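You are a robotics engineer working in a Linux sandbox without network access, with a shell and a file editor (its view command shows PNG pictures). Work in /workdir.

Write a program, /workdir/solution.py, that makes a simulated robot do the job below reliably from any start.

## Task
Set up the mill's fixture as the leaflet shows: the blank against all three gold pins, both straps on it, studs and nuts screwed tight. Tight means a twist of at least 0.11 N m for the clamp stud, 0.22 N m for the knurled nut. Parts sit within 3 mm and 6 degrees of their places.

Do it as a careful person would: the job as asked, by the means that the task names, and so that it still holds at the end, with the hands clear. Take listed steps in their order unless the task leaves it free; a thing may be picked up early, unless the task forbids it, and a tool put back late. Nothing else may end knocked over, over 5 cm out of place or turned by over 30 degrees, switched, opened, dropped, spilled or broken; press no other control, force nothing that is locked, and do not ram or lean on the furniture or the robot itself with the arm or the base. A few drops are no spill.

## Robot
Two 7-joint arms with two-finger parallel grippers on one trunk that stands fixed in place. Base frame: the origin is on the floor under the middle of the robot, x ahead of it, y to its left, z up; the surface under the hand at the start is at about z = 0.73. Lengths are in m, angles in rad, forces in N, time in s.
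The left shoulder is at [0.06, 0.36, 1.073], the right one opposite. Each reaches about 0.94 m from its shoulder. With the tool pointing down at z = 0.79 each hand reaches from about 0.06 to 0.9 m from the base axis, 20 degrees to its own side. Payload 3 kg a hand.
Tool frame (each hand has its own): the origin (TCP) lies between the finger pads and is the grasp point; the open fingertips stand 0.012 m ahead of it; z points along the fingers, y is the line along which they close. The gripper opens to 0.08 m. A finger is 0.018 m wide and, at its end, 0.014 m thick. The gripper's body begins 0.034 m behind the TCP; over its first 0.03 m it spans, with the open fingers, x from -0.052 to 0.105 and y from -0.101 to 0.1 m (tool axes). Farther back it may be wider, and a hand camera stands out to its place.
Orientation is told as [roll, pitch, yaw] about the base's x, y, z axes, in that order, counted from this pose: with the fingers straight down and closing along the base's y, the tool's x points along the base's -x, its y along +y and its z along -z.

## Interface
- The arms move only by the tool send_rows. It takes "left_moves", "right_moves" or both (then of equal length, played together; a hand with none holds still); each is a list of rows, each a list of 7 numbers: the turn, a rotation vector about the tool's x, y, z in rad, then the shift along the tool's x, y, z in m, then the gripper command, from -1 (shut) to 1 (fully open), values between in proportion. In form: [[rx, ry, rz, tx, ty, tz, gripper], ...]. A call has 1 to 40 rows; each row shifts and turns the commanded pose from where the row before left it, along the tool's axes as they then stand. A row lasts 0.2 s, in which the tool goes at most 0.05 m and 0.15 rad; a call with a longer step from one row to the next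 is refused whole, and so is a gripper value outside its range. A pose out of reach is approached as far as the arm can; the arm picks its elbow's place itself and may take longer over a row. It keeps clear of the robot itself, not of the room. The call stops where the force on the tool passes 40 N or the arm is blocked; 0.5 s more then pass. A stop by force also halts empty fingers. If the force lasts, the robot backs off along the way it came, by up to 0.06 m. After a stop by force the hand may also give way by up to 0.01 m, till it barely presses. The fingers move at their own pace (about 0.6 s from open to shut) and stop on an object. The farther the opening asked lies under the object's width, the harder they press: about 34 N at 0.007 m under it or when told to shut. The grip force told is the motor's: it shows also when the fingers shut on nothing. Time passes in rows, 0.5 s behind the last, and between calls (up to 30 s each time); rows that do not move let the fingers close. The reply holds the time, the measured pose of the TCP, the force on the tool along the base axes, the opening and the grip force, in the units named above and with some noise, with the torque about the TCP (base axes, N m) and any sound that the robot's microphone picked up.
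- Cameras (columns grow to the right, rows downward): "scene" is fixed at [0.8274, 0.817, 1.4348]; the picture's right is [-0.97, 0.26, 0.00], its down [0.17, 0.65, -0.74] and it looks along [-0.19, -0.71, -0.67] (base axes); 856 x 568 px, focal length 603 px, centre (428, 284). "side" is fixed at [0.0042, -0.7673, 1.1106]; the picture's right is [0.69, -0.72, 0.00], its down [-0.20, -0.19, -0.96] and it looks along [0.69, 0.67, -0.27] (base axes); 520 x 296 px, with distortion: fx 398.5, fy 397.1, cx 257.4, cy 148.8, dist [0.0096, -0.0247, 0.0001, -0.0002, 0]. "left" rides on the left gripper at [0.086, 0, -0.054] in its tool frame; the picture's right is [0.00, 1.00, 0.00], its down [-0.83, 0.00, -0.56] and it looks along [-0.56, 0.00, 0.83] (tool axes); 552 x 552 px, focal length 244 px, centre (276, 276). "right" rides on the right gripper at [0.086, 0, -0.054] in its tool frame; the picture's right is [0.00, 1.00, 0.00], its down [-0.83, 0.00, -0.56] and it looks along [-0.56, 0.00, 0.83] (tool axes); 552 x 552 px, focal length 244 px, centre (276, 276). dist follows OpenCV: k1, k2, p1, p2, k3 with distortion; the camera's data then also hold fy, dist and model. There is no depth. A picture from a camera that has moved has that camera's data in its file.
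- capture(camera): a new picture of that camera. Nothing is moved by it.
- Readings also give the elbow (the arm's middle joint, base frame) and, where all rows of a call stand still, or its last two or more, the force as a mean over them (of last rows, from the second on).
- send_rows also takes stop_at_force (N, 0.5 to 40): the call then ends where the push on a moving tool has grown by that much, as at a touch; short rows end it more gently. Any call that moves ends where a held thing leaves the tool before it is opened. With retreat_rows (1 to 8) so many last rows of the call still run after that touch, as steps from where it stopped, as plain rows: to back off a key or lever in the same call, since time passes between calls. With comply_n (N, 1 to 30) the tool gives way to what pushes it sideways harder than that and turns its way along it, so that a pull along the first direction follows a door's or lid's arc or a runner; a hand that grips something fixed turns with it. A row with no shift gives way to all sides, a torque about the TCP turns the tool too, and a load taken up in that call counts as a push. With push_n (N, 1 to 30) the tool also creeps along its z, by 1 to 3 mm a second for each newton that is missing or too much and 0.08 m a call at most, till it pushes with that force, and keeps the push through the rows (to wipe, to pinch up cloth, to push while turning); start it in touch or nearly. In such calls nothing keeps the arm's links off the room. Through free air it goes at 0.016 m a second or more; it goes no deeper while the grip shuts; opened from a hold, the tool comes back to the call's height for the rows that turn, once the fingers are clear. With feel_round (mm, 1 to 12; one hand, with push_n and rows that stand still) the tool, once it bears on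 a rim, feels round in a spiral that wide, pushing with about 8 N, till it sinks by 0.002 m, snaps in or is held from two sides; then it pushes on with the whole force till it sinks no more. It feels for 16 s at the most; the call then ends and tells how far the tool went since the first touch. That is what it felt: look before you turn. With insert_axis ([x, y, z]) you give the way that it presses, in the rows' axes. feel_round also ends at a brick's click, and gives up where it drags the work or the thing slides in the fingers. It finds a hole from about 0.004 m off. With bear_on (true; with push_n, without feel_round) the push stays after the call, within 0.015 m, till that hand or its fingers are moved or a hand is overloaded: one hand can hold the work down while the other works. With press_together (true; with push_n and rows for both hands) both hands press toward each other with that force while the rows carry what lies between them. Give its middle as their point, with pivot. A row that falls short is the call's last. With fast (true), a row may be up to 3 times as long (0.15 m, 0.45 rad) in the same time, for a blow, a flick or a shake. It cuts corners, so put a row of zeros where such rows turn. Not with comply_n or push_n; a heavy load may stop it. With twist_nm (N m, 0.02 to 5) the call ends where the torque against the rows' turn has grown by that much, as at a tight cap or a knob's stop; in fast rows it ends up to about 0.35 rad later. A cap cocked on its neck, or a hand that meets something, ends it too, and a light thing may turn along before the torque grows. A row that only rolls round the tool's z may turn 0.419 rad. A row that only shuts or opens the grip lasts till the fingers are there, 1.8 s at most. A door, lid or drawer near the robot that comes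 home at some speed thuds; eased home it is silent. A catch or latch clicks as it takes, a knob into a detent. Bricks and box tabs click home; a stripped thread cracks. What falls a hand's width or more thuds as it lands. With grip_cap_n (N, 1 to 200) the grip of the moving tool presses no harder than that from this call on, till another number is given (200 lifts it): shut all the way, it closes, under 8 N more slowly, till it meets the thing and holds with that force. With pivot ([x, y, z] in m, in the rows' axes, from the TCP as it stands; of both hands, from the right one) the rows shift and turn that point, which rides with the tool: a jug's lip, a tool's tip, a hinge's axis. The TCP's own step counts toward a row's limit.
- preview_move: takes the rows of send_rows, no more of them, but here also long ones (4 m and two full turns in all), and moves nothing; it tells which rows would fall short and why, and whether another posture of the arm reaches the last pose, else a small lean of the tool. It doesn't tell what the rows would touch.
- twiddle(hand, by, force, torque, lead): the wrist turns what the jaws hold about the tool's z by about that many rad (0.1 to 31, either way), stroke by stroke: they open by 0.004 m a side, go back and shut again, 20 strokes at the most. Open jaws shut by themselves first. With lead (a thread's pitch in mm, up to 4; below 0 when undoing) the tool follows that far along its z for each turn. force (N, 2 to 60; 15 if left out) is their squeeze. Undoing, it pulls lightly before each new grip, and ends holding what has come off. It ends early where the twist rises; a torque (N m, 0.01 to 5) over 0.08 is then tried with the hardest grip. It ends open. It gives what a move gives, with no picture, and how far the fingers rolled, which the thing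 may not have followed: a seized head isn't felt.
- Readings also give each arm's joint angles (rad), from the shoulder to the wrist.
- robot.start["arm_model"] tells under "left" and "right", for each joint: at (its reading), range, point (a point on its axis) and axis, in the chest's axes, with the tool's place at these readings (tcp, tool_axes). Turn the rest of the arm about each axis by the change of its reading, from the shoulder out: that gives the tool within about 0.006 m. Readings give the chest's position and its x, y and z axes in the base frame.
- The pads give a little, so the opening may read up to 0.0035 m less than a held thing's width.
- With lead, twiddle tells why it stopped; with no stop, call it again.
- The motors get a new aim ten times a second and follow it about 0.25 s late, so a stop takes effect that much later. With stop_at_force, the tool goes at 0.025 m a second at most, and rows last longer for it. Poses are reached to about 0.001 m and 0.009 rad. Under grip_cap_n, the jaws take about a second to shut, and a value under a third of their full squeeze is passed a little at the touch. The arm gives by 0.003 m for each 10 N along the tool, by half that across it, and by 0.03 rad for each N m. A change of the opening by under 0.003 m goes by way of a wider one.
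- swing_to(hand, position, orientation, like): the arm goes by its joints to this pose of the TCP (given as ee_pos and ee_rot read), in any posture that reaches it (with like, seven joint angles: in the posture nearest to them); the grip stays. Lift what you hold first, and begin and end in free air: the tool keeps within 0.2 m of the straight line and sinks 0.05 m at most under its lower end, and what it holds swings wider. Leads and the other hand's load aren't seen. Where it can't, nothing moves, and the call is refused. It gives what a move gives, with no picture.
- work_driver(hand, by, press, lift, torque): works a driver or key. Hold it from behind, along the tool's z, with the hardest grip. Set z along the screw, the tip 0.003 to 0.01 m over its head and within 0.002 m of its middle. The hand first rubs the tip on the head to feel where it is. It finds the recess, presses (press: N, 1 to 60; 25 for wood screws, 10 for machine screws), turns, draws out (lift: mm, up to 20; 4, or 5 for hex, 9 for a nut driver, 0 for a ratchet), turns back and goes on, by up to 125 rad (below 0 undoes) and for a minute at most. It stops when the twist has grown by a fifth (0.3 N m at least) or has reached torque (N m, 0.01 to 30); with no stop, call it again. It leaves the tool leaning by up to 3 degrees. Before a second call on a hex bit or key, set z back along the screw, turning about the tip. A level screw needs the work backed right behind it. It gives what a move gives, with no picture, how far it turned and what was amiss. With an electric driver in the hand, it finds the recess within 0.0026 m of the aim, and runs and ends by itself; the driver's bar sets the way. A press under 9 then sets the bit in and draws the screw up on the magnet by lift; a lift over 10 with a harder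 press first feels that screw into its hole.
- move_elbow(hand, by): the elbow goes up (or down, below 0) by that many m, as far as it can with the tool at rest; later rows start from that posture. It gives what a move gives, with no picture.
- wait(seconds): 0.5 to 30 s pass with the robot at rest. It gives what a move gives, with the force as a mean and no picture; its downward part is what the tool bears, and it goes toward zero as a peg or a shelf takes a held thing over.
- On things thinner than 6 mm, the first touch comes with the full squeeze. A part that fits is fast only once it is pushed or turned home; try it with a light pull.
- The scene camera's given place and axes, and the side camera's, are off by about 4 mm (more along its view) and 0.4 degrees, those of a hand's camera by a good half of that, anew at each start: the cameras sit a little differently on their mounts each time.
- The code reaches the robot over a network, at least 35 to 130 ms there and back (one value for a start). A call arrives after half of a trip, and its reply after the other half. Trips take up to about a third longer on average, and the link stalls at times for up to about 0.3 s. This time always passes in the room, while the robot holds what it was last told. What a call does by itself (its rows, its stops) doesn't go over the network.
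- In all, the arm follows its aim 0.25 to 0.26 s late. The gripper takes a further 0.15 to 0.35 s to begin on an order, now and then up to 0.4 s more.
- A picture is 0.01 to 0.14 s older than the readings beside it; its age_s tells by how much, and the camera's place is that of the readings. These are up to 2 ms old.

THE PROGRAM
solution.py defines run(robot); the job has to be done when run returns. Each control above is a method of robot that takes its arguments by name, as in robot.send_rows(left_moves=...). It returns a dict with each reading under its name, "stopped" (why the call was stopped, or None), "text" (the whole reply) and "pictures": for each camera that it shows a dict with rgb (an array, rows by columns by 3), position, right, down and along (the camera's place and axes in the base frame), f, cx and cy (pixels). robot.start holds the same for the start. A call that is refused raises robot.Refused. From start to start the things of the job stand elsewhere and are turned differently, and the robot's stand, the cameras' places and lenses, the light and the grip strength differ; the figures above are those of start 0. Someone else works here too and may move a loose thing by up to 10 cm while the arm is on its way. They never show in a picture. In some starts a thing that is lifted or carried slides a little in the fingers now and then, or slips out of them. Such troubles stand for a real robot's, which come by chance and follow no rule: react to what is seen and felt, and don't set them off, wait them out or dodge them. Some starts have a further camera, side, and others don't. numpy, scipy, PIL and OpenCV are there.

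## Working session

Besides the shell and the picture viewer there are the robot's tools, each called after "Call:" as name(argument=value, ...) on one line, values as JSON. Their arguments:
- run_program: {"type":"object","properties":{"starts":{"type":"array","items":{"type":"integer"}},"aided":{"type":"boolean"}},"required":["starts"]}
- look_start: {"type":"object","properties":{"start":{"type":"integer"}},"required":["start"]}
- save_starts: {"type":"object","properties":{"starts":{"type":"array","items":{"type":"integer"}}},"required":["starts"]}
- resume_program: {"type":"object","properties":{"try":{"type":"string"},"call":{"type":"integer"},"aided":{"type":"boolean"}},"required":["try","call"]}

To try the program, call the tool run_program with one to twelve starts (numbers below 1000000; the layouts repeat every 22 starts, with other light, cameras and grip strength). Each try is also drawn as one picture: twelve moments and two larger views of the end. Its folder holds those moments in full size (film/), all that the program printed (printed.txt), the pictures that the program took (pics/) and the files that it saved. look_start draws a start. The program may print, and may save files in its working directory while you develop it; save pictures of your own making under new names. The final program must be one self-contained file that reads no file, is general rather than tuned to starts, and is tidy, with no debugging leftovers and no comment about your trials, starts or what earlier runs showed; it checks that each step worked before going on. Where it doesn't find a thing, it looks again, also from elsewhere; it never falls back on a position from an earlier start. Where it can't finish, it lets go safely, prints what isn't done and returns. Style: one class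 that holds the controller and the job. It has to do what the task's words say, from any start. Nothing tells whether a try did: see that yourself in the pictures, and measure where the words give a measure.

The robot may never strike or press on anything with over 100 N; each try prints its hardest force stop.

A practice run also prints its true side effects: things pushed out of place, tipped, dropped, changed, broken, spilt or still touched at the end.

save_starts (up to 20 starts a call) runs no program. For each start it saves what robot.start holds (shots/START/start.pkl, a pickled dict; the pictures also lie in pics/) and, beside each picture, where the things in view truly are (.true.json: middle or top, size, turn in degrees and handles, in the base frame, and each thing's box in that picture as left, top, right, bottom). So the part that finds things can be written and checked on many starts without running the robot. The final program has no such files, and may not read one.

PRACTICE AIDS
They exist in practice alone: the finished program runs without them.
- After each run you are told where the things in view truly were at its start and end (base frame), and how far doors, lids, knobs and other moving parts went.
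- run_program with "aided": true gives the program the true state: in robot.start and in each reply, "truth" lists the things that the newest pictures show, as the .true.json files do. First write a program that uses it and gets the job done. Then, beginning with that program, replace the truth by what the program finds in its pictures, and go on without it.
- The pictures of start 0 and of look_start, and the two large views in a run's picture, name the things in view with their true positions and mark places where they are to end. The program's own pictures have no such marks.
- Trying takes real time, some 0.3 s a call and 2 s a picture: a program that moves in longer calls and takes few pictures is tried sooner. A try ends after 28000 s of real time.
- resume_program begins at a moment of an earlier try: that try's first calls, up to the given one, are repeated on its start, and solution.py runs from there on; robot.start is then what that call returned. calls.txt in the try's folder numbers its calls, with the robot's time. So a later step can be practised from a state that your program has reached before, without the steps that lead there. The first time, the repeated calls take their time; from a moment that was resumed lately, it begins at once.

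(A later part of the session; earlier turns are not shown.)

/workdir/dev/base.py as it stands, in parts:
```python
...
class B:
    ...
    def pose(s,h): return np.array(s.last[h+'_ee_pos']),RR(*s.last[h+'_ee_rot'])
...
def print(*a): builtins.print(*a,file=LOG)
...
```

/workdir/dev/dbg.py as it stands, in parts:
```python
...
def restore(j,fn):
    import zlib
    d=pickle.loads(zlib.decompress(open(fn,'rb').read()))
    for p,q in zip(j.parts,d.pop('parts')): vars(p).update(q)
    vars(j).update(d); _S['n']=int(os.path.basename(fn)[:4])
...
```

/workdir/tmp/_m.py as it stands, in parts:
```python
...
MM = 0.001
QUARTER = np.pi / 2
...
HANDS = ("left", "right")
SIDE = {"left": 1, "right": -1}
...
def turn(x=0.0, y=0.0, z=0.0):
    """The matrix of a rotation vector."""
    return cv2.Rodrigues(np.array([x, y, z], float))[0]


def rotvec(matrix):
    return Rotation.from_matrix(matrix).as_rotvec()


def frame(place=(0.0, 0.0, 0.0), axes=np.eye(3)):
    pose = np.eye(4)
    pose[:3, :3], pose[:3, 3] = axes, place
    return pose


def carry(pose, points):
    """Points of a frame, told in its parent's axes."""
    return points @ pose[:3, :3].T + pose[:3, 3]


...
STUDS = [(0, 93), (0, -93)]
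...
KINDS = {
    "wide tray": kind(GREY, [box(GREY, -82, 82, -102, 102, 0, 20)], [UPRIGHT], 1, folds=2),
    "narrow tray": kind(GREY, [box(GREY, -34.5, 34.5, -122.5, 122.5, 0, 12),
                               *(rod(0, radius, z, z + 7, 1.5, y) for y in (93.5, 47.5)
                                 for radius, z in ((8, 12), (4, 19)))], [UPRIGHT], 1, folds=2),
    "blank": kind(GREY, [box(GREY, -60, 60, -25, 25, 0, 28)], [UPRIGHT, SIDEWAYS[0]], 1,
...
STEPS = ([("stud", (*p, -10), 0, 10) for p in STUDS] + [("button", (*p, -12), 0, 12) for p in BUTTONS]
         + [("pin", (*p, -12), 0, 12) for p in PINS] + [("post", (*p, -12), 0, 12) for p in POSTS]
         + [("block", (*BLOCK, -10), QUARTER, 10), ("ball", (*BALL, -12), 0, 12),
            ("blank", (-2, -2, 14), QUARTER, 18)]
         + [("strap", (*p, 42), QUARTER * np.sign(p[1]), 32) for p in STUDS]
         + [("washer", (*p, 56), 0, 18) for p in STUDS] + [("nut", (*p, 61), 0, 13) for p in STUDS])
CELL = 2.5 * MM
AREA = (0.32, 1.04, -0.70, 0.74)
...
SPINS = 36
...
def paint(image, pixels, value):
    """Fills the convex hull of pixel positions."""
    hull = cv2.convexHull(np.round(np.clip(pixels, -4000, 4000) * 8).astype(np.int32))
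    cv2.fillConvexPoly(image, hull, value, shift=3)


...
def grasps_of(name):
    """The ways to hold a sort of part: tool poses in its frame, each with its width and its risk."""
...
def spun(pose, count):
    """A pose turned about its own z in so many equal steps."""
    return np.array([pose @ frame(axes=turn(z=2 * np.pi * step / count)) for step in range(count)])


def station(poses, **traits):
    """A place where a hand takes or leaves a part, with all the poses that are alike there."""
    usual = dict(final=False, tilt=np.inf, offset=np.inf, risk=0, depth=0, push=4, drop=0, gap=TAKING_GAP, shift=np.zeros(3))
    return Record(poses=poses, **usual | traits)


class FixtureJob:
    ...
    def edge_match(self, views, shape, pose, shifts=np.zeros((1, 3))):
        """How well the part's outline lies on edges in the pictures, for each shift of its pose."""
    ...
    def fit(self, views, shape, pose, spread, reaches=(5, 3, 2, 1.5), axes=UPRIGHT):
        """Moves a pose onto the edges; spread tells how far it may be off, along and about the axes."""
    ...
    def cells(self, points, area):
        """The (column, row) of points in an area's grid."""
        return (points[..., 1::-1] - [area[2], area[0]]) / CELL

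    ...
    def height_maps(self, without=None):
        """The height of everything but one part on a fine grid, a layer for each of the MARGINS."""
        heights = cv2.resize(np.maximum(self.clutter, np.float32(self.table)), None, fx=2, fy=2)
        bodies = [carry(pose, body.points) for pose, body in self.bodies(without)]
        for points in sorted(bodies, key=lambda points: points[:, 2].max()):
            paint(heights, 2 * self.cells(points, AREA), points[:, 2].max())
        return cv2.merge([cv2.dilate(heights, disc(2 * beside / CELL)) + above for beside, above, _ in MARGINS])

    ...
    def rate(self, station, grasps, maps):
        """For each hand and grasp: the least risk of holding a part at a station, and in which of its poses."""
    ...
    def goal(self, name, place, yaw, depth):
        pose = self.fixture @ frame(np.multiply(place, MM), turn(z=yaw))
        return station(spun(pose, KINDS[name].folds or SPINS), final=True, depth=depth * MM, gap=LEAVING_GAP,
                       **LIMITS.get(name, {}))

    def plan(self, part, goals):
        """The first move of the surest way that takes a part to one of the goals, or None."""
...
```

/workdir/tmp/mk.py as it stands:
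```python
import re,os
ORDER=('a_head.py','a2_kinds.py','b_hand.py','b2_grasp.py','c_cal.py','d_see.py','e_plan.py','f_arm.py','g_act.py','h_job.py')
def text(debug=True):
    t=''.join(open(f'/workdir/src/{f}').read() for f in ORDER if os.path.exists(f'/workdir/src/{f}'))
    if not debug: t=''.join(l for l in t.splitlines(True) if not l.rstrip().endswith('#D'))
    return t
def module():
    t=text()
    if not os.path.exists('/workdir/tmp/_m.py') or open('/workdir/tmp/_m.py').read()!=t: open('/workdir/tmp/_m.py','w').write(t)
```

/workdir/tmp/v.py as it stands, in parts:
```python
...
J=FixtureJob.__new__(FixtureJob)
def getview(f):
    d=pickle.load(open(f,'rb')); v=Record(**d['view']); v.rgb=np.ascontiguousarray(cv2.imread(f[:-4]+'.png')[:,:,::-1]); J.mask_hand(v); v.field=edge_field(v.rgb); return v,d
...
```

View /workdir/tmp/a.png

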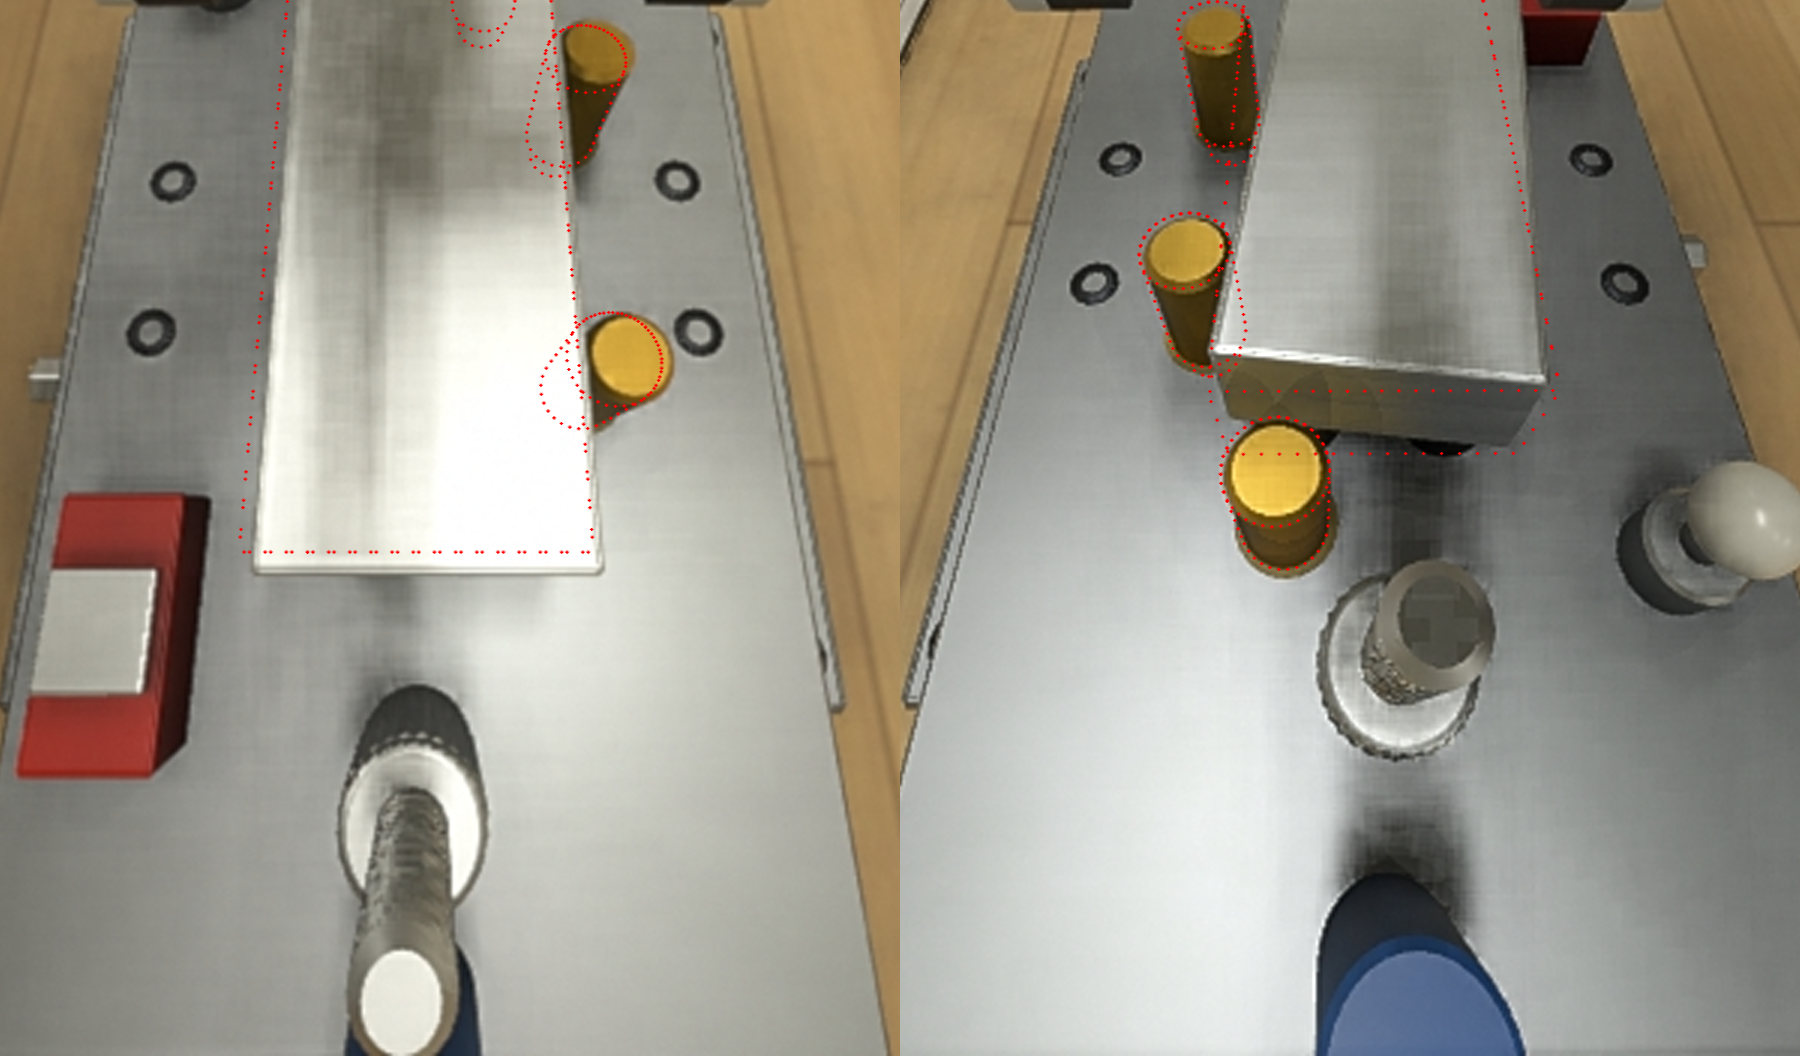

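```bash
cd /workdir; cat > tmp/t12.py <<'E'
import sys,glob; sys.path.insert(0,'/workdir/tmp')
from v import *
import zlib
run=sys.argv[1]
cp=pickle.loads(zlib.decompress(open(sorted(glob.glob(f'/workdir/runs/{run}/*_cp.z'))[-1],'rb').read()))
J.table=cp['table']; ims=[]
fs=sorted(glob.glob(f'/workdir/runs/{run}/*placed_[swn][tau][rst]*.pkl')+glob.glob(f'/workdir/runs/{run}/*held_[wn]*.pkl'))
for f in fs:
    v,d=getview(f); v.labels=np.zeros_like(v.cover); fx=cp['plate'][v.hand]; out=[]
    for p in STUDS:
        po=fx@frame(np.array([*p,42])*MM,turn(z=QUARTER*np.sign(p[1]))); sh=KINDS['strap']
        try: q=J.fit([v],sh,po,(.002,.002,1e-4,1e-4,1e-4,.1),(9,6,4,2,1.5))
        except Exception as e: continue
        out.append('%s %.1f (%.2f)'%(np.round((q-po)[:2,3]*1000,1),np.degrees(rotvec(q[:3,:3]@po[:3,:3].T)[2]),J.edge_match([v],sh,q)[0]))
    print(f[-22:],out)
E
python tmp/t12.py 016_start9; python tmp/t12.py 016_start1
```

```text
/0315_placed_strap.pkl ['[-0.5  0.1] -1.6 (-0.05)', '[1.  0.1] 0.4 (0.74)']
/0329_placed_strap.pkl ['[-0.2  0.3] -0.2 (0.73)', '[0. 0.] 0.0 (0.00)']
9/0337_held_washer.pkl ['[-0.4 -0. ] -0.1 (0.14)', '[ 0.8 -0. ] 0.1 (0.64)']
0343_placed_washer.pkl ['[-0.3 -0. ] 0.6 (0.34)', '[0.5 0.2] -4.9 (0.70)']
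9/0351_held_washer.pkl ['[0.1 0.5] -0.2 (0.65)', '[0. 0.] 0.0 (0.00)']
0357_placed_washer.pkl ['[0.1 0.4] -0.2 (0.70)', '[0. 0.] 0.0 (0.00)']
art9/0365_held_nut.pkl ['[-0.2  0.3] -0.8 (0.13)', '[ 0.5 -0.4] -4.3 (0.57)']
t9/0403_placed_nut.pkl ['[-0.   0.5] -0.3 (0.38)', '[0.6 0.1] -4.4 (0.48)']
art9/0411_held_nut.pkl ['[ 0.2 -0.2] -0.2 (0.55)', '[-0.4 -0.4] -5.5 (0.70)']
t9/0449_placed_nut.pkl ['[-0.3 -0.4] -0.6 (0.50)', '[ 0.9 -0.7] -5.2 (0.51)']
/0346_placed_strap.pkl ['[ 1.  -0.2] -0.2 (0.67)', '[0. 0.] 0.0 (0.00)']
/0361_placed_strap.pkl ['[0.  0.2] 0.5 (0.65)', '[-1.1 -0.5] -1.1 (0.68)']
1/0369_held_washer.pkl ['[0. 0.] 0.0 (0.00)', '[-1.  -0.4] -1.6 (0.58)']
0376_placed_washer.pkl ['[0. 0.] 0.0 (0.00)', '[-0.6 -0.6] -1.4 (0.53)']
1/0384_held_washer.pkl ['[ 0.8 -0.5] -0.0 (0.59)', '[0. 0.] 0.0 (0.00)']
0391_placed_washer.pkl ['[ 0.7 -0.6] -0.1 (0.70)', '[0. 0.] 0.0 (0.00)']
art1/0405_held_nut.pkl ['[0. 0.] 0.0 (0.00)', '[0. 0.] 0.0 (0.00)']
art1/0418_held_nut.pkl ['[-0.  -0.5] -0.1 (0.19)', '[-0.1 -0.4] 0.1 (0.48)']
t1/0456_placed_nut.pkl ['[ 0.1 -0.5] 1.0 (0.34)', '[-0.2 -0.2] -0.2 (0.43)']
art1/0464_held_nut.pkl ['[ 0.7 -1.1] -0.4 (0.51)', '[ 0.1 -0.6] -1.4 (0.61)']
t1/0502_placed_nut.pkl ['[ 0.5 -1.1] -0.6 (0.45)', '[ 0.3 -0.4] -1.7 (0.50)']
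```

```bash
cd /workdir; cat runs/016_start18/log.txt | grep -v "travel" | awk '{ $3=""; $4=""; print }' | grep -A200 "MOVE button" | cut -c1-220 | grep -v "send_rows" | head -60; grep -E " (button|pin|post) \[" runs/016_start18/log.txt | head -8 | cut -c1-120
```

```text
135 326.9   MOVE button left final risk 0.85 grasp 0.58 18 [ 1.22 0. 28.89] tilts [10. 10.] from [440.99 308.07 730.87] to [601.31 127.85 778.87] shift [0. 0. 0.]
137 332.9   hover button score 0.84 moved [-1.01 -0.13 -0. ] 1.01 others [('button', 0.51)]
139 336.1   down [ 0.62 1.3 -0.67] [-0.3, -0.5, 0.3]
140 337.3   gripped 16.80 18 [-0.1, 0.7, 0.5] 31.00
141 339.0   lifted 16.80 [0.5, -0.4, -0.4]
143 343.4   held button edges 0.42 0.55 shift [ 0.54 -0. 1.07] turn [-0. 0.2 0. ]
145 345.1   above [-0.13 -0.18 -0. ]
146 346.7   touch 0.22 [0.07 1.22] [-1.8, 3.9, 1.4]
149 349.5   placed button score 0.85 edges 0.85 off [ 0.12 0.03 -0.89] 0.00
149 349.5   MOVE button left final risk 0.82 grasp 0.58 18 [ 1.22 0. 28.89] tilts [10. 10.] from [466.25 382.27 730.87] to [629.31 127.81 778.87] shift [0. 0. 0.]
151 355.6   hover button score 0.78 moved [-0.97 -0.48 -0. ] 1.08 others [('post', 0.82), ('pin', 0.74), ('pin', 0.55)]
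153 358.8   down [-0.6 -1.59 -0.27] [0.6, 0.5, 1.1]
154 360.0   gripped 16.80 18 [0.4, -0.2, -0.2] 31.20
155 361.8   lifted 16.90 [-0.3, 0.4, -1.4]
164 378.6   search button []
164 378.6   inspect button [498.4 329.6 760.87] 0.04 -> 0 None
170 391.9   search button [0.61]
170 391.9   inspect button [498.4 329.6 760.87] 0.16 -> 0.61 [480.73 400.68 739.87] tilt 90
176 405.8   search button [0.6]
176 405.8   inspect button [480.73 400.68 739.87] 0.04 -> 0.60 [480.56 400.64 739.87] tilt 90
176 405.8   MOVE button left final risk 0.80 grasp 0.58 18 [ 1.22 0. 28.89] tilts [ 9.99 10. ] from [686.84 277.86 730.87] to [629.31 127.81 778.87] shift [0. 0. 0.]
178 412.9   hover button score 0.78 moved [-0.71 -0.53 -0. ] 0.88 others [('ball', 0.56)]
180 416.1   down [ 0.13 -0.76 0.23] [0.3, -0.2, -0.5]
181 417.3   gripped 16.70 18 [0.6, -0.5, 1.6] 31.10
182 419.1   lifted 16.70 [0.4, 0.1, -0.1]
184 422.6   held button edges 0.60 0.56 shift [ 0.15 -0.01 0.35] turn [-0. 0.3 -0. ]
186 424.3   above [ 0.48 -0.37 0.14]
187 426.2   touch -0.56 [-0.92 0.73] [-0.1, 0.4, 0.3]
190 428.7   placed button score 0.82 edges 0.82 off [-0.11 -0.1 -1.21] 0.00
190 428.7   MOVE pin left relay risk 0.22 grasp 0.02 16 [ 0. 0. 29.67] tilts [0. 0.] from [580.28 403.5 738.87] to [ 457.5 -255. 730.87] shift [0. 0. 0.]
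192 434.0   hover pin score 0.75 moved [-1.36 1.03 -0. ] 1.71 others [('pin', 0.6), ('button', 0.61)]
194 437.2   down [-0.51 1.46 0.56] [0.0, -0.5, -0.2]
195 438.4   gripped 15.20 16 [0.0, 0.1, -0.4] 30.90
196 440.2   lifted 15.20 [-0.5, -0.9, 0.2]
198 446.0   held pin edges 0.47 0.60 shift [-0.18 -0. 0.21] turn [ 0. -1.2 -0. ]
200 447.8   above [ 0.3 0.42 -0.78]
201 449.0   touch 0.22 [0.1 0.42] [-0.1, 0.5, 1.1]
203 451.3   MOVE post left relay risk 0.45 grasp 0.22 20 [ 1.22 0. 33.64] tilts [10. 10.] from [431.35 513.83 730.87] to [447.5 107.5 730.87] shift [0. 0. 0.]
205 458.7   hover post score 0.77 moved [-1.03 -1.15 -0. ] 1.54 others [('button', 0.56)]
207 461.9   down [-0.24 -0.45 -0.92] [-0.5, -0.5, 0.0]
208 463.1   gripped 19.60 20 [-0.3, 0.9, -0.2] 30.60
209 464.9   lifted 19.60 [0.2, 0.3, -0.3]
211 469.4   held post edges 0.47 0.55 shift [-0.69 -0. 0.21] turn [-0. -0.96 -0. ]
213 471.1   above [-0.38 -0.16 -0.15]
214 472.3   touch -0.25 [ 0.42 -0.56] [-0.9, 0.1, 0.4]
216 474.7   MOVE pin left relay risk 0.35 grasp 0.02 16 [ 0. 0. 29.67] tilts [0. 0.] from [580.38 451.4 738.87] to [ 585. -127.5 730.87] shift [0. 0. 0.]
218 479.7   hover pin score 0.78 moved [-2.02 0.15 -0. ] 2.03 others [('button', 0.62)]
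220 482.9   down [ 0.14 0.75 -0.84] [0.4, 0.3, -0.2]
221 483.9   gripped 15.40 16 [0.8, -0.1, -0.7] 30.90
222 485.6   lifted 15.40 [0.2, -0.2, -0.8]
224 491.9   held pin edges 0.46 0.51 shift [0.07 0. 0.13] turn [ 0. -0.63 -0. ]
226 493.5   above [ 0.07 0.3 -0.36]
227 494.8   touch 0.04 [0.87 0.2 ] [0.5, -0.9, 0.6]
229 497.4   TROUBLE no grip takes a button to its place
  51   89.6   124   10 search post [0.76, 0.74]
  51   89.6   125   10 search pin [0.74, 0.69, 0.68]
  51   89.6   125   10 search button [0.81, 0.8, 0.79]
  51   89.6   135   17 post [762.01 116.24 757.87] tilt 0 0.76
  51   89.6   135   17 post [431.35 513.83 757.87] tilt 0 0.74
  51   89.6   135   17 pin [580.28 403.5  760.87] tilt 0 0.74
  51   89.6   135   17 pin [509.53 259.51 752.87] tilt 0 0.69
  51   89.6   135   17 pin [580.38 451.4  760.87] tilt 0 0.68
```

```bash
cd /workdir; cat tmp/mk.py; sed -n 1,60p tmp/t11.py; grep -n "^ 15[5-9]" runs/016_start18/log.txt | cut -c1-300; ls runs/016_start18/*cp.z
```

```text
import re,os
ORDER=('a_head.py','a2_kinds.py','b_hand.py','b2_grasp.py','c_cal.py','d_see.py','e_plan.py','f_arm.py','g_act.py','h_job.py')
def text(debug=True):
    t=''.join(open(f'/workdir/src/{f}').read() for f in ORDER if os.path.exists(f'/workdir/src/{f}'))
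    if not debug: t=''.join(l for l in t.splitlines(True) if not l.rstrip().endswith('#D'))
    return t
def module():
    t=text()
    if not os.path.exists('/workdir/tmp/_m.py') or open('/workdir/tmp/_m.py').read()!=t: open('/workdir/tmp/_m.py','w').write(t)
from t5 import *
np.set_printoptions(precision=0)
def light(s):
    j=FixtureJob.__new__(FixtureJob); j.shoulder={h:np.array([.06,.36*SIDE[h],1.073]) for h in HANDS}
    j.mount,j.plate=cal[s]
    j.fixture=frame((j.plate['left'][:3,3]+j.plate['right'][:3,3])/2,j.plate['left'][:3,:3]); j.table=j.fixture[2,3]-PLATE_HEIGHT
    j.bench,j.covered,j.clutter=pickle.load(open(f'maps{s}.pkl','rb'))
    j.parts=[Record(name=n,shape=KINDS[n],pose=p,score=sc,moves=0,done=False) for n,p,sc in pickle.load(open(f'found{s}.pkl','rb'))]
    return j
def tilt(T): return np.degrees(np.arccos(-T[2,2]))
if __name__=='__main__':
 for s in map(int,sys.argv[1:]):
    j=light(s); t=time.time(); out=[]
    for name,steps in itertools.groupby(STEPS,lambda s:s[0]):
        goals=[j.goal(*st) for st in steps]
        while goals:
            parts=[p for p in j.parts if p.name==name and not p.done]
            plans=[j.plan(p,goals) for p in parts]
            if not any(plans) or min(p.moves for p in parts)>4: out.append(f'\n   !!!FAIL {name}\n'); break
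            pl=max((p for p in plans if p),key=lambda p:p.risk)
            pl.part.pose=pl.target; pl.part.moves+=1
            if pl.goal.final: pl.part.done=True; goals=[g for g in goals if g is not pl.goal]
            if pl.risk>1 or not pl.goal.final or pl.shift.any() or pl.part.moves>1:
                out.append(f"{name}{'' if pl.goal.final else '>RELAY'}:{pl.hand[0]} {pl.risk:.1f}/{pl.grasp.risk:.1f} w{pl.grasp.width} t{tilt(pl.source@pl.grasp.pose):.0f}/{tilt(pl.target@pl.grasp.pose):.0f}"+(f" sh{np.linalg.norm(pl.shift)*1000:.0f}" if pl.shift.any() else '')+';')
    print(s,'%.0fs'%(time.time()-t),*out,flush=True)
140: 155  361.8   493   21 lifted 16.90 [-0.3, 0.4, -1.4]
141: 156  361.8   498   21    .. send_rows {} | heard: thud stopped in row 9 (left hand): the held thing left the tool; the commanded pose is now the measured one
142: 156  364.1   498   21   travel left [629.6  127.15 844.24] level 0.913 20 err [-131.2   202.45   69.16] [-0.02 -0.42 48.06] [-0.18  0.01  0.24  2.48  0.    0.82  0.02]
143: 159  371.1   503   21   travel left [502.46 341.05 859.49] level 0.831 16 err [-0.46  0.65 -0.99] [-0.07 -0.19 -0.35] [-0.18  0.11  0.21  2.6  -0.05  0.44  1.3 ]
runs/016_start18/0051_cp.z
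runs/016_start18/0093_cp.z
runs/016_start18/0135_cp.z
runs/016_start18/0149_cp.z
runs/016_start18/0176_cp.z
runs/016_start18/0190_cp.z
runs/016_start18/0203_cp.z
runs/016_start18/0216_cp.z
runs/016_start18/0229_cp.z
```

```bash
cd /workdir; cat > tmp/off.py <<'E'
import sys,pickle,cv2,numpy as np,zlib,glob,time; sys.path.insert(0,'/workdir/tmp')
import mk; mk.module()
from _m import *
def load(fn):
    j=FixtureJob.__new__(FixtureJob); j.shoulder={h:np.array([.06,.36*SIDE[h],1.073]) for h in HANDS}
    j.parts=[Record(name=name,shape=shape) for name,shape in KINDS.items() for _ in range(shape.count)]
    restore(j,fn); return j
def tilt(T): return np.degrees(np.arccos(-T[2,2]))
def show(pl):
    return None if pl is None else f"{pl.part.name}{'' if pl.goal.final else '>RELAY'}:{pl.hand[0]} {pl.risk:.1f}/{pl.grasp.risk:.1f} w{pl.grasp.width} t{tilt(pl.source@pl.grasp.pose):.0f}/{tilt(pl.target@pl.grasp.pose):.0f}"
E
export OMP_NUM_THREADS=1 OPENBLAS_NUM_THREADS=1; cat > tmp/t13.py <<'E'
from off import *
for cp in ('0176','0229'):
    j=load(f'/workdir/runs/016_start18/{cp}_cp.z')
    p=[p for p in j.parts if p.name=='button' and p.goal is None and p.pose[2,2]<.5][0]; print(p.pose)
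    goals=[j.goal(*s) for s in STEPS if s[0]=='button']
    maps=j.height_maps(p); gr=grasps_of('button')
    src=j.rate(station(spun(p.pose,SPINS)),gr,maps)[0]
    for g in goals:
        r=j.rate(g,gr,maps)[0]; print([(round(np.degrees(x.tilt)),round(x.risk,1),np.round(x.pose[:3,3]*1000,1)[[0,2]].tolist(),np.round(r[:,i],1).tolist()) for i,x in enumerate(gr) if x.tilt>.45 and r[:,i].min()<9 and x.pose[0,2]<0])
    print('src',[(round(np.degrees(x.tilt)),round(x.risk,1),np.round(x.pose[:3,3]*1000,1)[[0,2]].tolist(),np.round(src[:,i],1).tolist()) for i,x in enumerate(gr) if src[:,i].min()<9 and x.pose[0,2]<0])
    print([show(j.plan(p,[g])) for g in goals])
E
cd tmp; timeout 200 python t13.py
```

```text
[[ 0.    0.84  0.54  0.47]
 [ 0.    0.54 -0.84  0.41]
 [-1.    0.   -0.    0.74]
 [ 0.    0.    0.    1.  ]]
[(30, np.float64(1.0), [5.2, 28.1], [1.5, 1.5]), (30, np.float64(1.2), [5.2, 29.6], [0.5, 0.5]), (30, np.float64(0.9), [3.5, 28.1], [1.5, 1.5]), (30, np.float64(1.1), [0.2, 28.1], [1.5, 1.5]), (30, np.float64(1.2), [0.2, 29.6], [0.5, 0.5]), (30, np.float64(1.1), [-1.5, 28.1], [1.5, 1.5]), (30, np.float64(1.3), [0.2, 31.1], [0.2, 0.2]), (30, np.float64(1.6), [8.5, 28.1], [1.5, 1.5]), (38, np.float64(1.4), [6.5, 28.8], [0.5, 0.5]), (38, np.float64(1.3), [1.5, 28.8], [0.5, 0.5]), (38, np.float64(1.4), [1.5, 30.3], [0.2, 0.2]), (45, np.float64(1.5), [7.4, 27.9], [1.6, 1.5]), (45, np.float64(1.4), [2.4, 27.9], [1.6, 1.5]), (45, np.float64(1.5), [2.4, 29.4], [0.6, 0.5])]
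[(30, np.float64(1.0), [5.2, 28.1], [1.5, 1.5]), (30, np.float64(1.2), [5.2, 29.6], [0.5, 0.5]), (30, np.float64(0.9), [3.5, 28.1], [1.5, 1.5]), (30, np.float64(1.1), [0.2, 28.1], [1.5, inf]), (30, np.float64(1.2), [0.2, 29.6], [0.5, inf]), (30, np.float64(1.1), [-1.5, 28.1], [1.5, inf]), (30, np.float64(1.3), [0.2, 31.1], [0.2, inf]), (30, np.float64(1.6), [8.5, 28.1], [1.5, 1.5]), (38, np.float64(1.4), [6.5, 28.8], [0.5, 0.9]), (38, np.float64(1.3), [1.5, 28.8], [0.5, 0.7]), (38, np.float64(1.4), [1.5, 30.3], [0.2, 0.7]), (45, np.float64(1.5), [7.4, 27.9], [1.5, 1.6]), (45, np.float64(1.4), [2.4, 27.9], [1.5, inf]), (45, np.float64(1.5), [2.4, 29.4], [0.5, 2.2]), (52, np.float64(1.6), [3.3, 28.5], [1.0, inf])]
[(30, np.float64(1.0), [5.2, 28.1], [1.5, 1.5]), (30, np.float64(1.2), [5.2, 29.6], [1.5, 1.5]), (30, np.float64(0.9), [3.5, 28.1], [1.5, 1.5]), (30, np.float64(1.1), [0.2, 28.1], [1.5, 1.5]), (30, np.float64(1.2), [0.2, 29.6], [1.5, 1.5]), (30, np.float64(1.1), [-1.5, 28.1], [1.5, 1.5]), (30, np.float64(1.3), [0.2, 31.1], [1.5, 1.5]), (30, np.float64(1.6), [8.5, 28.1], [1.5, 1.5]), (38, np.float64(1.4), [6.5, 28.8], [1.5, 1.5]), (38, np.float64(1.3), [1.5, 28.8], [1.5, 1.5]), (38, np.float64(1.4), [1.5, 30.3], [1.5, 1.5]), (45, np.float64(1.5), [7.4, 27.9], [1.5, 1.6]), (45, np.float64(1.4), [2.4, 27.9], [1.5, 1.6]), (45, np.float64(1.5), [2.4, 29.4], [1.5, 1.6])]
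src []
[None, None, None]
[[ 0.    0.84  0.54  0.47]
 [ 0.    0.54 -0.84  0.41]
 [-1.    0.   -0.    0.74]
 [ 0.    0.    0.    1.  ]]
[(30, np.float64(1.0), [5.2, 28.1], [1.5, 1.5]), (30, np.float64(1.2), [5.2, 29.6], [0.5, 0.5]), (30, np.float64(0.9), [3.5, 28.1], [1.5, 1.5]), (30, np.float64(1.1), [0.2, 28.1], [1.5, 1.5]), (30, np.float64(1.2), [0.2, 29.6], [0.5, 0.5]), (30, np.float64(1.1), [-1.5, 28.1], [1.5, 1.5]), (30, np.float64(1.3), [0.2, 31.1], [0.2, 0.2]), (30, np.float64(1.6), [8.5, 28.1], [1.5, 1.5]), (38, np.float64(1.4), [6.5, 28.8], [0.5, 0.5]), (38, np.float64(1.3), [1.5, 28.8], [0.5, 0.5]), (38, np.float64(1.4), [1.5, 30.3], [0.2, 0.2]), (45, np.float64(1.5), [7.4, 27.9], [1.6, 1.5]), (45, np.float64(1.4), [2.4, 27.9], [1.6, 1.5]), (45, np.float64(1.5), [2.4, 29.4], [0.6, 0.5])]
[(30, np.float64(1.0), [5.2, 28.1], [1.5, 1.5]), (30, np.float64(1.2), [5.2, 29.6], [1.5, 1.5]), (30, np.float64(0.9), [3.5, 28.1], [1.5, 1.5]), (30, np.float64(1.1), [0.2, 28.1], [1.5, inf]), (30, np.float64(1.2), [0.2, 29.6], [1.5, inf]), (30, np.float64(1.1), [-1.5, 28.1], [1.5, inf]), (30, np.float64(1.3), [0.2, 31.1], [1.5, inf]), (30, np.float64(1.6), [8.5, 28.1], [1.5, 1.5]), (38, np.float64(1.4), [6.5, 28.8], [1.5, 1.9]), (38, np.float64(1.3), [1.5, 28.8], [1.5, 1.6]), (38, np.float64(1.4), [1.5, 30.3], [1.5, 1.6]), (45, np.float64(1.5), [7.4, 27.9], [1.5, 1.6]), (45, np.float64(1.4), [2.4, 27.9], [1.5, inf]), (45, np.float64(1.5), [2.4, 29.4], [1.5, 2.2]), (52, np.float64(1.6), [3.3, 28.5], [2.0, inf])]
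[(30, np.float64(1.0), [5.2, 28.1], [1.5, 1.5]), (30, np.float64(1.2), [5.2, 29.6], [1.5, 1.5]), (30, np.float64(0.9), [3.5, 28.1], [1.5, 1.5]), (30, np.float64(1.1), [0.2, 28.1], [1.5, 1.5]), (30, np.float64(1.2), [0.2, 29.6], [1.5, 1.5]), (30, np.float64(1.1), [-1.5, 28.1], [1.5, 1.5]), (30, np.float64(1.3), [0.2, 31.1], [1.5, 1.5]), (30, np.float64(1.6), [8.5, 28.1], [1.6, 1.6]), (38, np.float64(1.4), [6.5, 28.8], [1.5, 1.7]), (38, np.float64(1.3), [1.5, 28.8], [1.5, 1.5]), (38, np.float64(1.4), [1.5, 30.3], [1.5, 1.5]), (45, np.float64(1.5), [7.4, 27.9], [1.5, 1.8]), (45, np.float64(1.4), [2.4, 27.9], [1.5, 1.6]), (45, np.float64(1.5), [2.4, 29.4], [1.5, 1.6])]
src []
[None, None, None]
```

```bash
cd /workdir/tmp; cat >> off.py <<'E'
def mapimg(j,without=None,c=None,r=.15,size=560):
    m=j.height_maps(without)[...,0]; im=cv2.applyColorMap(np.clip((m-j.table)/.12*255,0,255).astype(np.uint8),cv2.COLORMAP_TURBO)
    if without is not None and without.pose is not None:
        for b in without.shape.pieces: paint(im,2*j.cells(carry(without.pose,b.points),AREA),(255,255,255))
    if c is not None:
        u=2*j.cells(np.array(c),AREA); k=int(2*r/CELL); im=cv2.resize(cv2.getRectSubPix(im,(2*k,2*k),tuple(map(float,u))),(size,size),interpolation=cv2.INTER_NEAREST)
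    return np.ascontiguousarray(im[::-1,::-1])
E
cat > t14.py <<'E'
from off import *
j=load('/workdir/runs/016_start18/0176_cp.z')
p=[p for p in j.parts if p.name=='button' and p.goal is None and p.pose[2,2]<.5][0]
ims=[mapimg(j,p,p.pose[:3,3],size=552)]+[cv2.imread(f)[::-1,::-1] for f in sorted(glob.glob('/workdir/runs/016_start18/017*inspect*.png'))[-3:-1]]
cv2.imwrite('a.png',np.hstack(ims))
E
python t14.py
```

```text
(no output)
```

View /workdir/tmp/a.png

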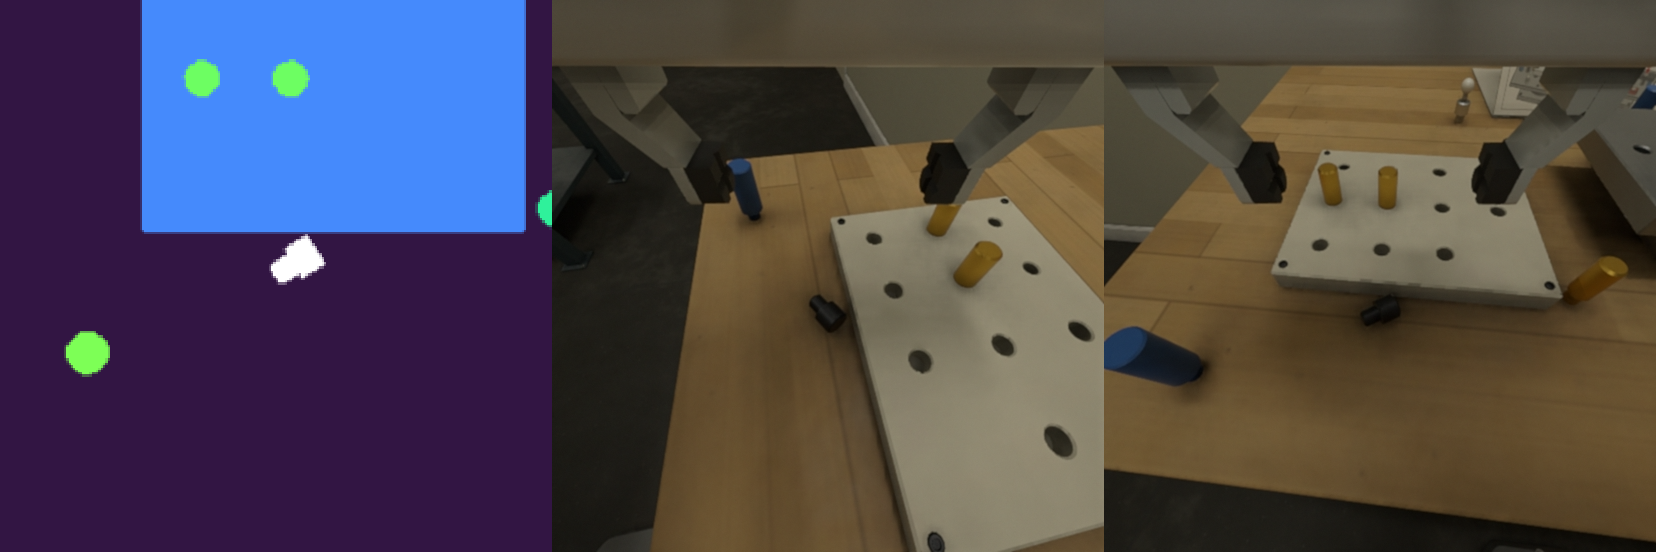

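```bash
cd /workdir; for s in 9 18 1; do grep -v travel runs/016_start$s/log.txt | awk '{ $3=""; $4=""; print }' | sed -n '/MOVE stud/,/MOVE button/p' | grep -E "MOVE|twiddle \{|stroke [0-9-]|started|pulled|touch|placed" | cut -c1-190 | head -28 | sed 's/pos \[[^]]* \([0-9.]*\) *\]/z \1/'; done | head -70
```

```text
51 88.0   MOVE stud left final risk 0.02 grasp 0.01 10 [ 0. 0. 69.] tilts [0. 0.] from [631.44 351.85 740.82] to [614.52 72.77 780.82] shift [0. 0. 0.]
62 119.0   touch 9.27 [ 0.69 -0.3 ] [-0.5, 0.0, -1.1]
63 127.2   started z 855.9 q7 -2.92 F [-2.5, -0.6, 5.7] T [0.02, 0.09, 0.0] w 9.3 grip 40.40 None
64 128.3   pulled z 855.9 q7 -2.92 F [-0.1, -0.6, 0.6] T [0.0, -0.06, -0.04] w 9.3 grip 40.80 stopped in row 1 (left hand): the force on the tool changed by as much as was ask
68 138.3   stroke 8.8 z  q7 -3.17 F [0.6, -0.2, -1.0] T [-0.05, -0.01, 0.03] w 9.6 grip 19.20 None
72 148.4   stroke 7.4 z 856.9 q7 -3.17 F [3.3, -1.7, 0.0] T [0.1, -0.01, 0.02] w 9.6 grip 17.60 None
76 158.7   stroke 6.0 z 854.9 q7 -3.16 F [4.3, -2.2, 0.0] T [0.06, -0.02, -0.01] w 9.6 grip 17.80 None
80 169.2   stroke 4.7 z 854.6 q7 -3.16 F [3.6, 0.5, 2.9] T [-0.04, 0.0, -0.04] w 9.4 grip 18.90 None
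84 179.7   stroke 3.3 z 852.7 q7 -3.17 F [0.9, 1.8, 0.4] T [0.06, -0.02, 0.0] w 9.8 grip 17.40 None
88 190.6   stroke 2.0 z 851.8 q7 -2.48 F [0.7, -0.9, -0.4] T [0.02, -0.01, -0.04] w 9.6 grip 17.30 stopped in row 13 (left hand): the torque grew by the amount asked; the comm
90 191.9   .. twiddle {'hand': 'left', 'by': 12, 'force': 30, 'torque': 0.16, 'lead': 1.5} | fingers rolled: 5.498 strokes: 7 stopped: the twist at the wrist rose to the torque asked for
93 254.8   placed stud score 0.62 edges 0.62 off [ 0.38 -0.27 0.44] 0.00
93 254.8   MOVE stud left final risk 0.01 grasp 0.01 10 [ 0. 0. 69.] tilts [0. 0.] from [631.46 303.83 740.82] to [ 614.7 -113.23 780.82] shift [0. 0. 0.]
104 273.1   touch 9.23 [ 0.48 -0.65] [0.8, 0.9, 0.0]
105 281.3   started z 857.5 q7 -3.00 F [2.0, -3.0, 3.7] T [0.1, 0.1, 0.0] w 9.5 grip 41.30 None
106 282.3   pulled z 857.5 q7 -3.00 F [-0.6, -0.5, 0.0] T [0.03, -0.02, -0.04] w 9.5 grip 40.70 stopped in row 1 (left hand): the force on the tool changed by as much as wa
110 292.6   stroke 8.8 z 855.2 q7 -3.26 F [6.8, -4.3, 0.7] T [0.03, 0.13, 0.02] w 9.4 grip 18.10 None
114 303.6   stroke 7.4 z 855.3 q7 -3.26 F [2.6, -2.1, 1.4] T [0.03, 0.0, -0.04] w 9.2 grip 15.80 None
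118 314.3   stroke 6.0 z 854.8 q7 -3.26 F [2.8, -1.4, 0.7] T [0.08, 0.02, -0.01] w 9.7 grip 16.60 None
122 324.8   stroke 4.7 z 853.7 q7 -3.27 F [1.2, 1.7, 2.0] T [0.04, -0.07, 0.0] w 9.2 grip 14.80 None
126 334.9   stroke 3.3 z 852.6 q7 -3.26 F [3.1, -2.4, 1.7] T [0.09, -0.04, -0.03] w 9.2 grip 16.10 None
130 345.1   stroke 2.0 z 850.7 q7 -2.27 F [-0.6, -0.4, -0.2] T [-0.03, 0.05, 0.09] w 9.4 grip 16.40 stopped in row 12 (left hand): the torque grew by the amount asked; the 
135 405.9   placed stud score 0.59 edges 0.59 off [-0.23 0.12 0.16] -0.00
135 405.9   MOVE button left final risk 1.40 grasp 1.24 18 [-1.41 0. 31.87] tilts [20. 20.] from [488.26 367.97 730.82] to [628.57 27.58 778.82] shift [0. 0. 0.]
51 89.6   MOVE stud left final risk 0.01 grasp 0.01 10 [ 0. 0. 69.] tilts [0. 0.] from [632.19 403.59 740.87] to [615.11 -12.97 780.87] shift [0. 0. 0.]
62 122.5   touch 8.54 [-0.18 0.18] [-0.4, -0.4, 0.7]
63 130.7   started z 857.6 q7 -2.94 F [-0.9, 0.9, 3.5] T [0.01, 0.01, -0.01] w 9.3 grip 30.40 None
64 131.9   pulled z 857.6 q7 -2.94 F [0.1, 0.5, -0.3] T [0.01, -0.02, 0.01] w 9.3 grip 31.70 stopped in row 1 (left hand): the force on the tool changed by as much as was ask
68 142.2   stroke 8.8 z 854.9 q7 -3.20 F [3.4, -0.9, -1.0] T [0.09, -0.06, 0.0] w 9.6 grip 19.40 None
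72 152.5   stroke 7.4 z 855.9 q7 -3.20 F [1.3, 1.4, 0.7] T [-0.03, -0.02, -0.03] w 9.5 grip 18.90 None
76 162.4   stroke 6.0 z 855.6 q7 -3.20 F [-2.6, 2.9, 1.6] T [0.06, 0.08, -0.04] w 9.5 grip 19.20 None
80 172.9   stroke 4.7 z 854.2 q7 -3.20 F [-0.3, -0.2, 0.3] T [0.02, 0.06, -0.01] w 9.3 grip 19.00 None
84 183.0   stroke 3.3 z 852.9 q7 -3.19 F [0.5, -1.0, 0.3] T [-0.01, -0.08, -0.01] w 9.1 grip 19.30 None
88 192.5   stroke 2.0 z  q7 -1.61 F [-2.0, 1.8, 0.3] T [0.0, 0.05, -0.1] w 9.7 grip 18.80 stopped in row 12 (left hand): the torque grew by the amount asked; the command
90 193.8   .. twiddle {'hand': 'left', 'by': 12, 'force': 30, 'torque': 0.16, 'lead': 1.5} | fingers rolled: 0.314 strokes: 2 stopped: the twist at the wrist rose to the torque asked for
93 209.3   placed stud score 0.66 edges 0.66 off [-0.19 -0. -0.04] -0.00
93 209.3   MOVE stud left final risk 0.01 grasp 0.01 10 [ 0. 0. 69.] tilts [0. 0.] from [632.19 451.63 740.87] to [615.38 173.03 780.87] shift [0. 0. 0.]
104 229.0   touch 8.34 [-0.19 0.51] [0.5, -0.7, -0.9]
105 237.2   started z 856.5 q7 -2.90 F [-0.3, 1.9, 4.5] T [0.02, 0.04, -0.03] w 9.4 grip 31.10 None
106 238.3   pulled z 856.5 q7 -2.90 F [-0.5, 0.3, 0.2] T [0.0, 0.03, 0.0] w 9.4 grip 30.80 stopped in row 1 (left hand): the force on the tool changed by as much as was asked;
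110 248.7   stroke 8.8 z 856.1 q7 -3.15 F [0.6, 2.4, 0.0] T [0.18, -0.03, 0.0] w 9.3 grip 19.10 None
114 258.8   stroke 7.4 z 856.1 q7 -3.15 F [1.6, 2.2, 1.3] T [0.09, 0.0, -0.06] w 9.4 grip 19.30 None
118 268.9   stroke 6.0 z  q7 -3.15 F [1.0, 0.5, -0.3] T [-0.02, 0.07, 0.01] w 9.4 grip 18.90 None
122 279.2   stroke 4.7 z 853.5 q7 -3.15 F [1.6, 2.1, -1.1] T [0.09, -0.01, -0.01] w 9.1 grip 19.60 None
126 289.1   stroke 3.3 z 853.1 q7 -3.16 F [-0.3, 1.7, 0.9] T [0.0, 0.04, -0.05] w 9.5 grip 19.20 None
130 299.2   stroke 2.0 z 851.7 q7 -2.15 F [-0.5, -0.8, -0.4] T [0.01, 0.0, 0.06] w 9.5 grip 14.50 stopped in row 12 (left hand): the torque grew by the amount asked; the comm
132 300.5   .. twiddle {'hand': 'left', 'by': 12, 'force': 30, 'torque': 0.16, 'lead': 1.5} | fingers rolled: 1.239 strokes: 3 stopped: the twist at the wrist rose to the torque asked for
135 326.9   placed stud score 0.57 edges 0.57 off [-0.09 -0.29 0.2 ] 0.00
135 326.9   MOVE button left final risk 0.85 grasp 0.58 18 [ 1.22 0. 28.89] tilts [10. 10.] from [440.99 308.07 730.87] to [601.31 127.85 778.87] shift [0. 0. 0.]
51 89.0   MOVE stud left final risk 0.01 grasp 0.01 10 [ 0. 0. 69.] tilts [0. 0.] from [631.72 204.38 740.17] to [614.79 -26.89 780.17] shift [0. 0. 0.]
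62 123.1   touch 9.49 [ 0.26 -0.9 ] [1.2, -4.7, -1.2]
63 131.3   started z 856.3 q7 -2.97 F [0.5, -5.0, 6.7] T [0.12, 0.08, 0.01] w 9.3 grip 42.00 None
64 132.5   pulled z 856.3 q7 -2.97 F [0.2, -1.4, 0.3] T [0.0, -0.07, -0.04] w 9.3 grip 41.70 stopped in row 1 (left hand): the force on the tool changed by as much as was ask
68 143.2   stroke 8.8 z  q7 -3.22 F [0.6, -5.0, -0.1] T [-0.04, -0.01, -0.04] w 9.4 grip 19.70 None
72 154.2   stroke 7.4 z 854.9 q7 -3.22 F [-1.2, -2.5, 2.2] T [0.1, 0.03, 0.0] w 9.5 grip 18.10 None
76 164.4   stroke 6.0 z 854.2 q7 -3.22 F [-1.0, 0.5, 3.0] T [0.04, 0.02, 0.02] w 9.6 grip 18.60 None
80 174.4   stroke 4.7 z 852.7 q7 -3.22 F [0.7, 0.2, -0.1] T [0.08, -0.03, 0.0] w 9.3 grip 17.80 None
84 184.4   stroke 3.3 z 850.8 q7 -3.21 F [0.4, 0.4, 1.0] T [0.01, 0.0, -0.01] w 9.2 grip 17.60 None
88 194.2   stroke 2.0 z 849.9 q7 -2.29 F [1.9, -0.8, 0.2] T [-0.01, 0.01, -0.06] w 9.6 grip 19.00 stopped in row 13 (left hand): the torque grew by the amount asked; the comm
90 195.5   .. twiddle {'hand': 'left', 'by': 12, 'force': 30, 'torque': 0.16, 'lead': 1.5} | fingers rolled: 4.451 strokes: 7 stopped: the twist at the wrist rose to the torque asked for
93 252.3   placed stud score 0.68 edges 0.68 off [ 0.17 -0.24 0.53] 0.00
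93 252.3   MOVE stud left final risk 0.60 grasp 0.01 10 [ 0. 0. 69.] tilts [0. 0.] from [631.57 252.39 740.17] to [ 615.04 -212.89 780.17] shift [0. 0. 0.]
104 271.1   touch 9.91 [-0.48 -1.51] [-0.4, -1.1, 0.7]
105 279.3   started z 857.4 q7 -3.19 F [2.1, -3.5, 3.9] T [0.08, 0.05, 0.0] w 9.2 grip 41.70 None
106 280.4   pulled z 857.4 q7 -3.19 F [0.0, -0.4, -0.1] T [0.04, -0.07, -0.02] w 9.2 grip 41.80 stopped in row 1 (left hand): the force on the tool changed by as much as wa
110 291.5   stroke 8.8 z 852.9 q7 -3.46 F [-2.5, -1.1, -0.1] T [0.03, 0.0, -0.03] w 9.1 grip 16.30 None
114 302.1   stroke 7.4 z 853.9 q7 -3.47 F [-0.4, -0.3, 1.2] T [0.01, 0.01, -0.02] w 9.6 grip 18.70 None
118 312.1   stroke 6.0 z 852.7 q7 -3.46 F [-0.1, -1.0, -0.6] T [0.0, 0.01, -0.02] w 9.3 grip 20.40 None
122 322.1   stroke 4.7 z 851.8 q7 -3.46 F [-0.8, -0.4, 2.8] T [-0.02, 0.08, -0.02] w 9.2 grip 16.80 None
126 332.2   stroke 3.3 z 850.9 q7 -3.47 F [-4.5, 5.8, 2.8] T [-0.02, 0.08, -0.03] w 9.4 grip 18.00 None
```

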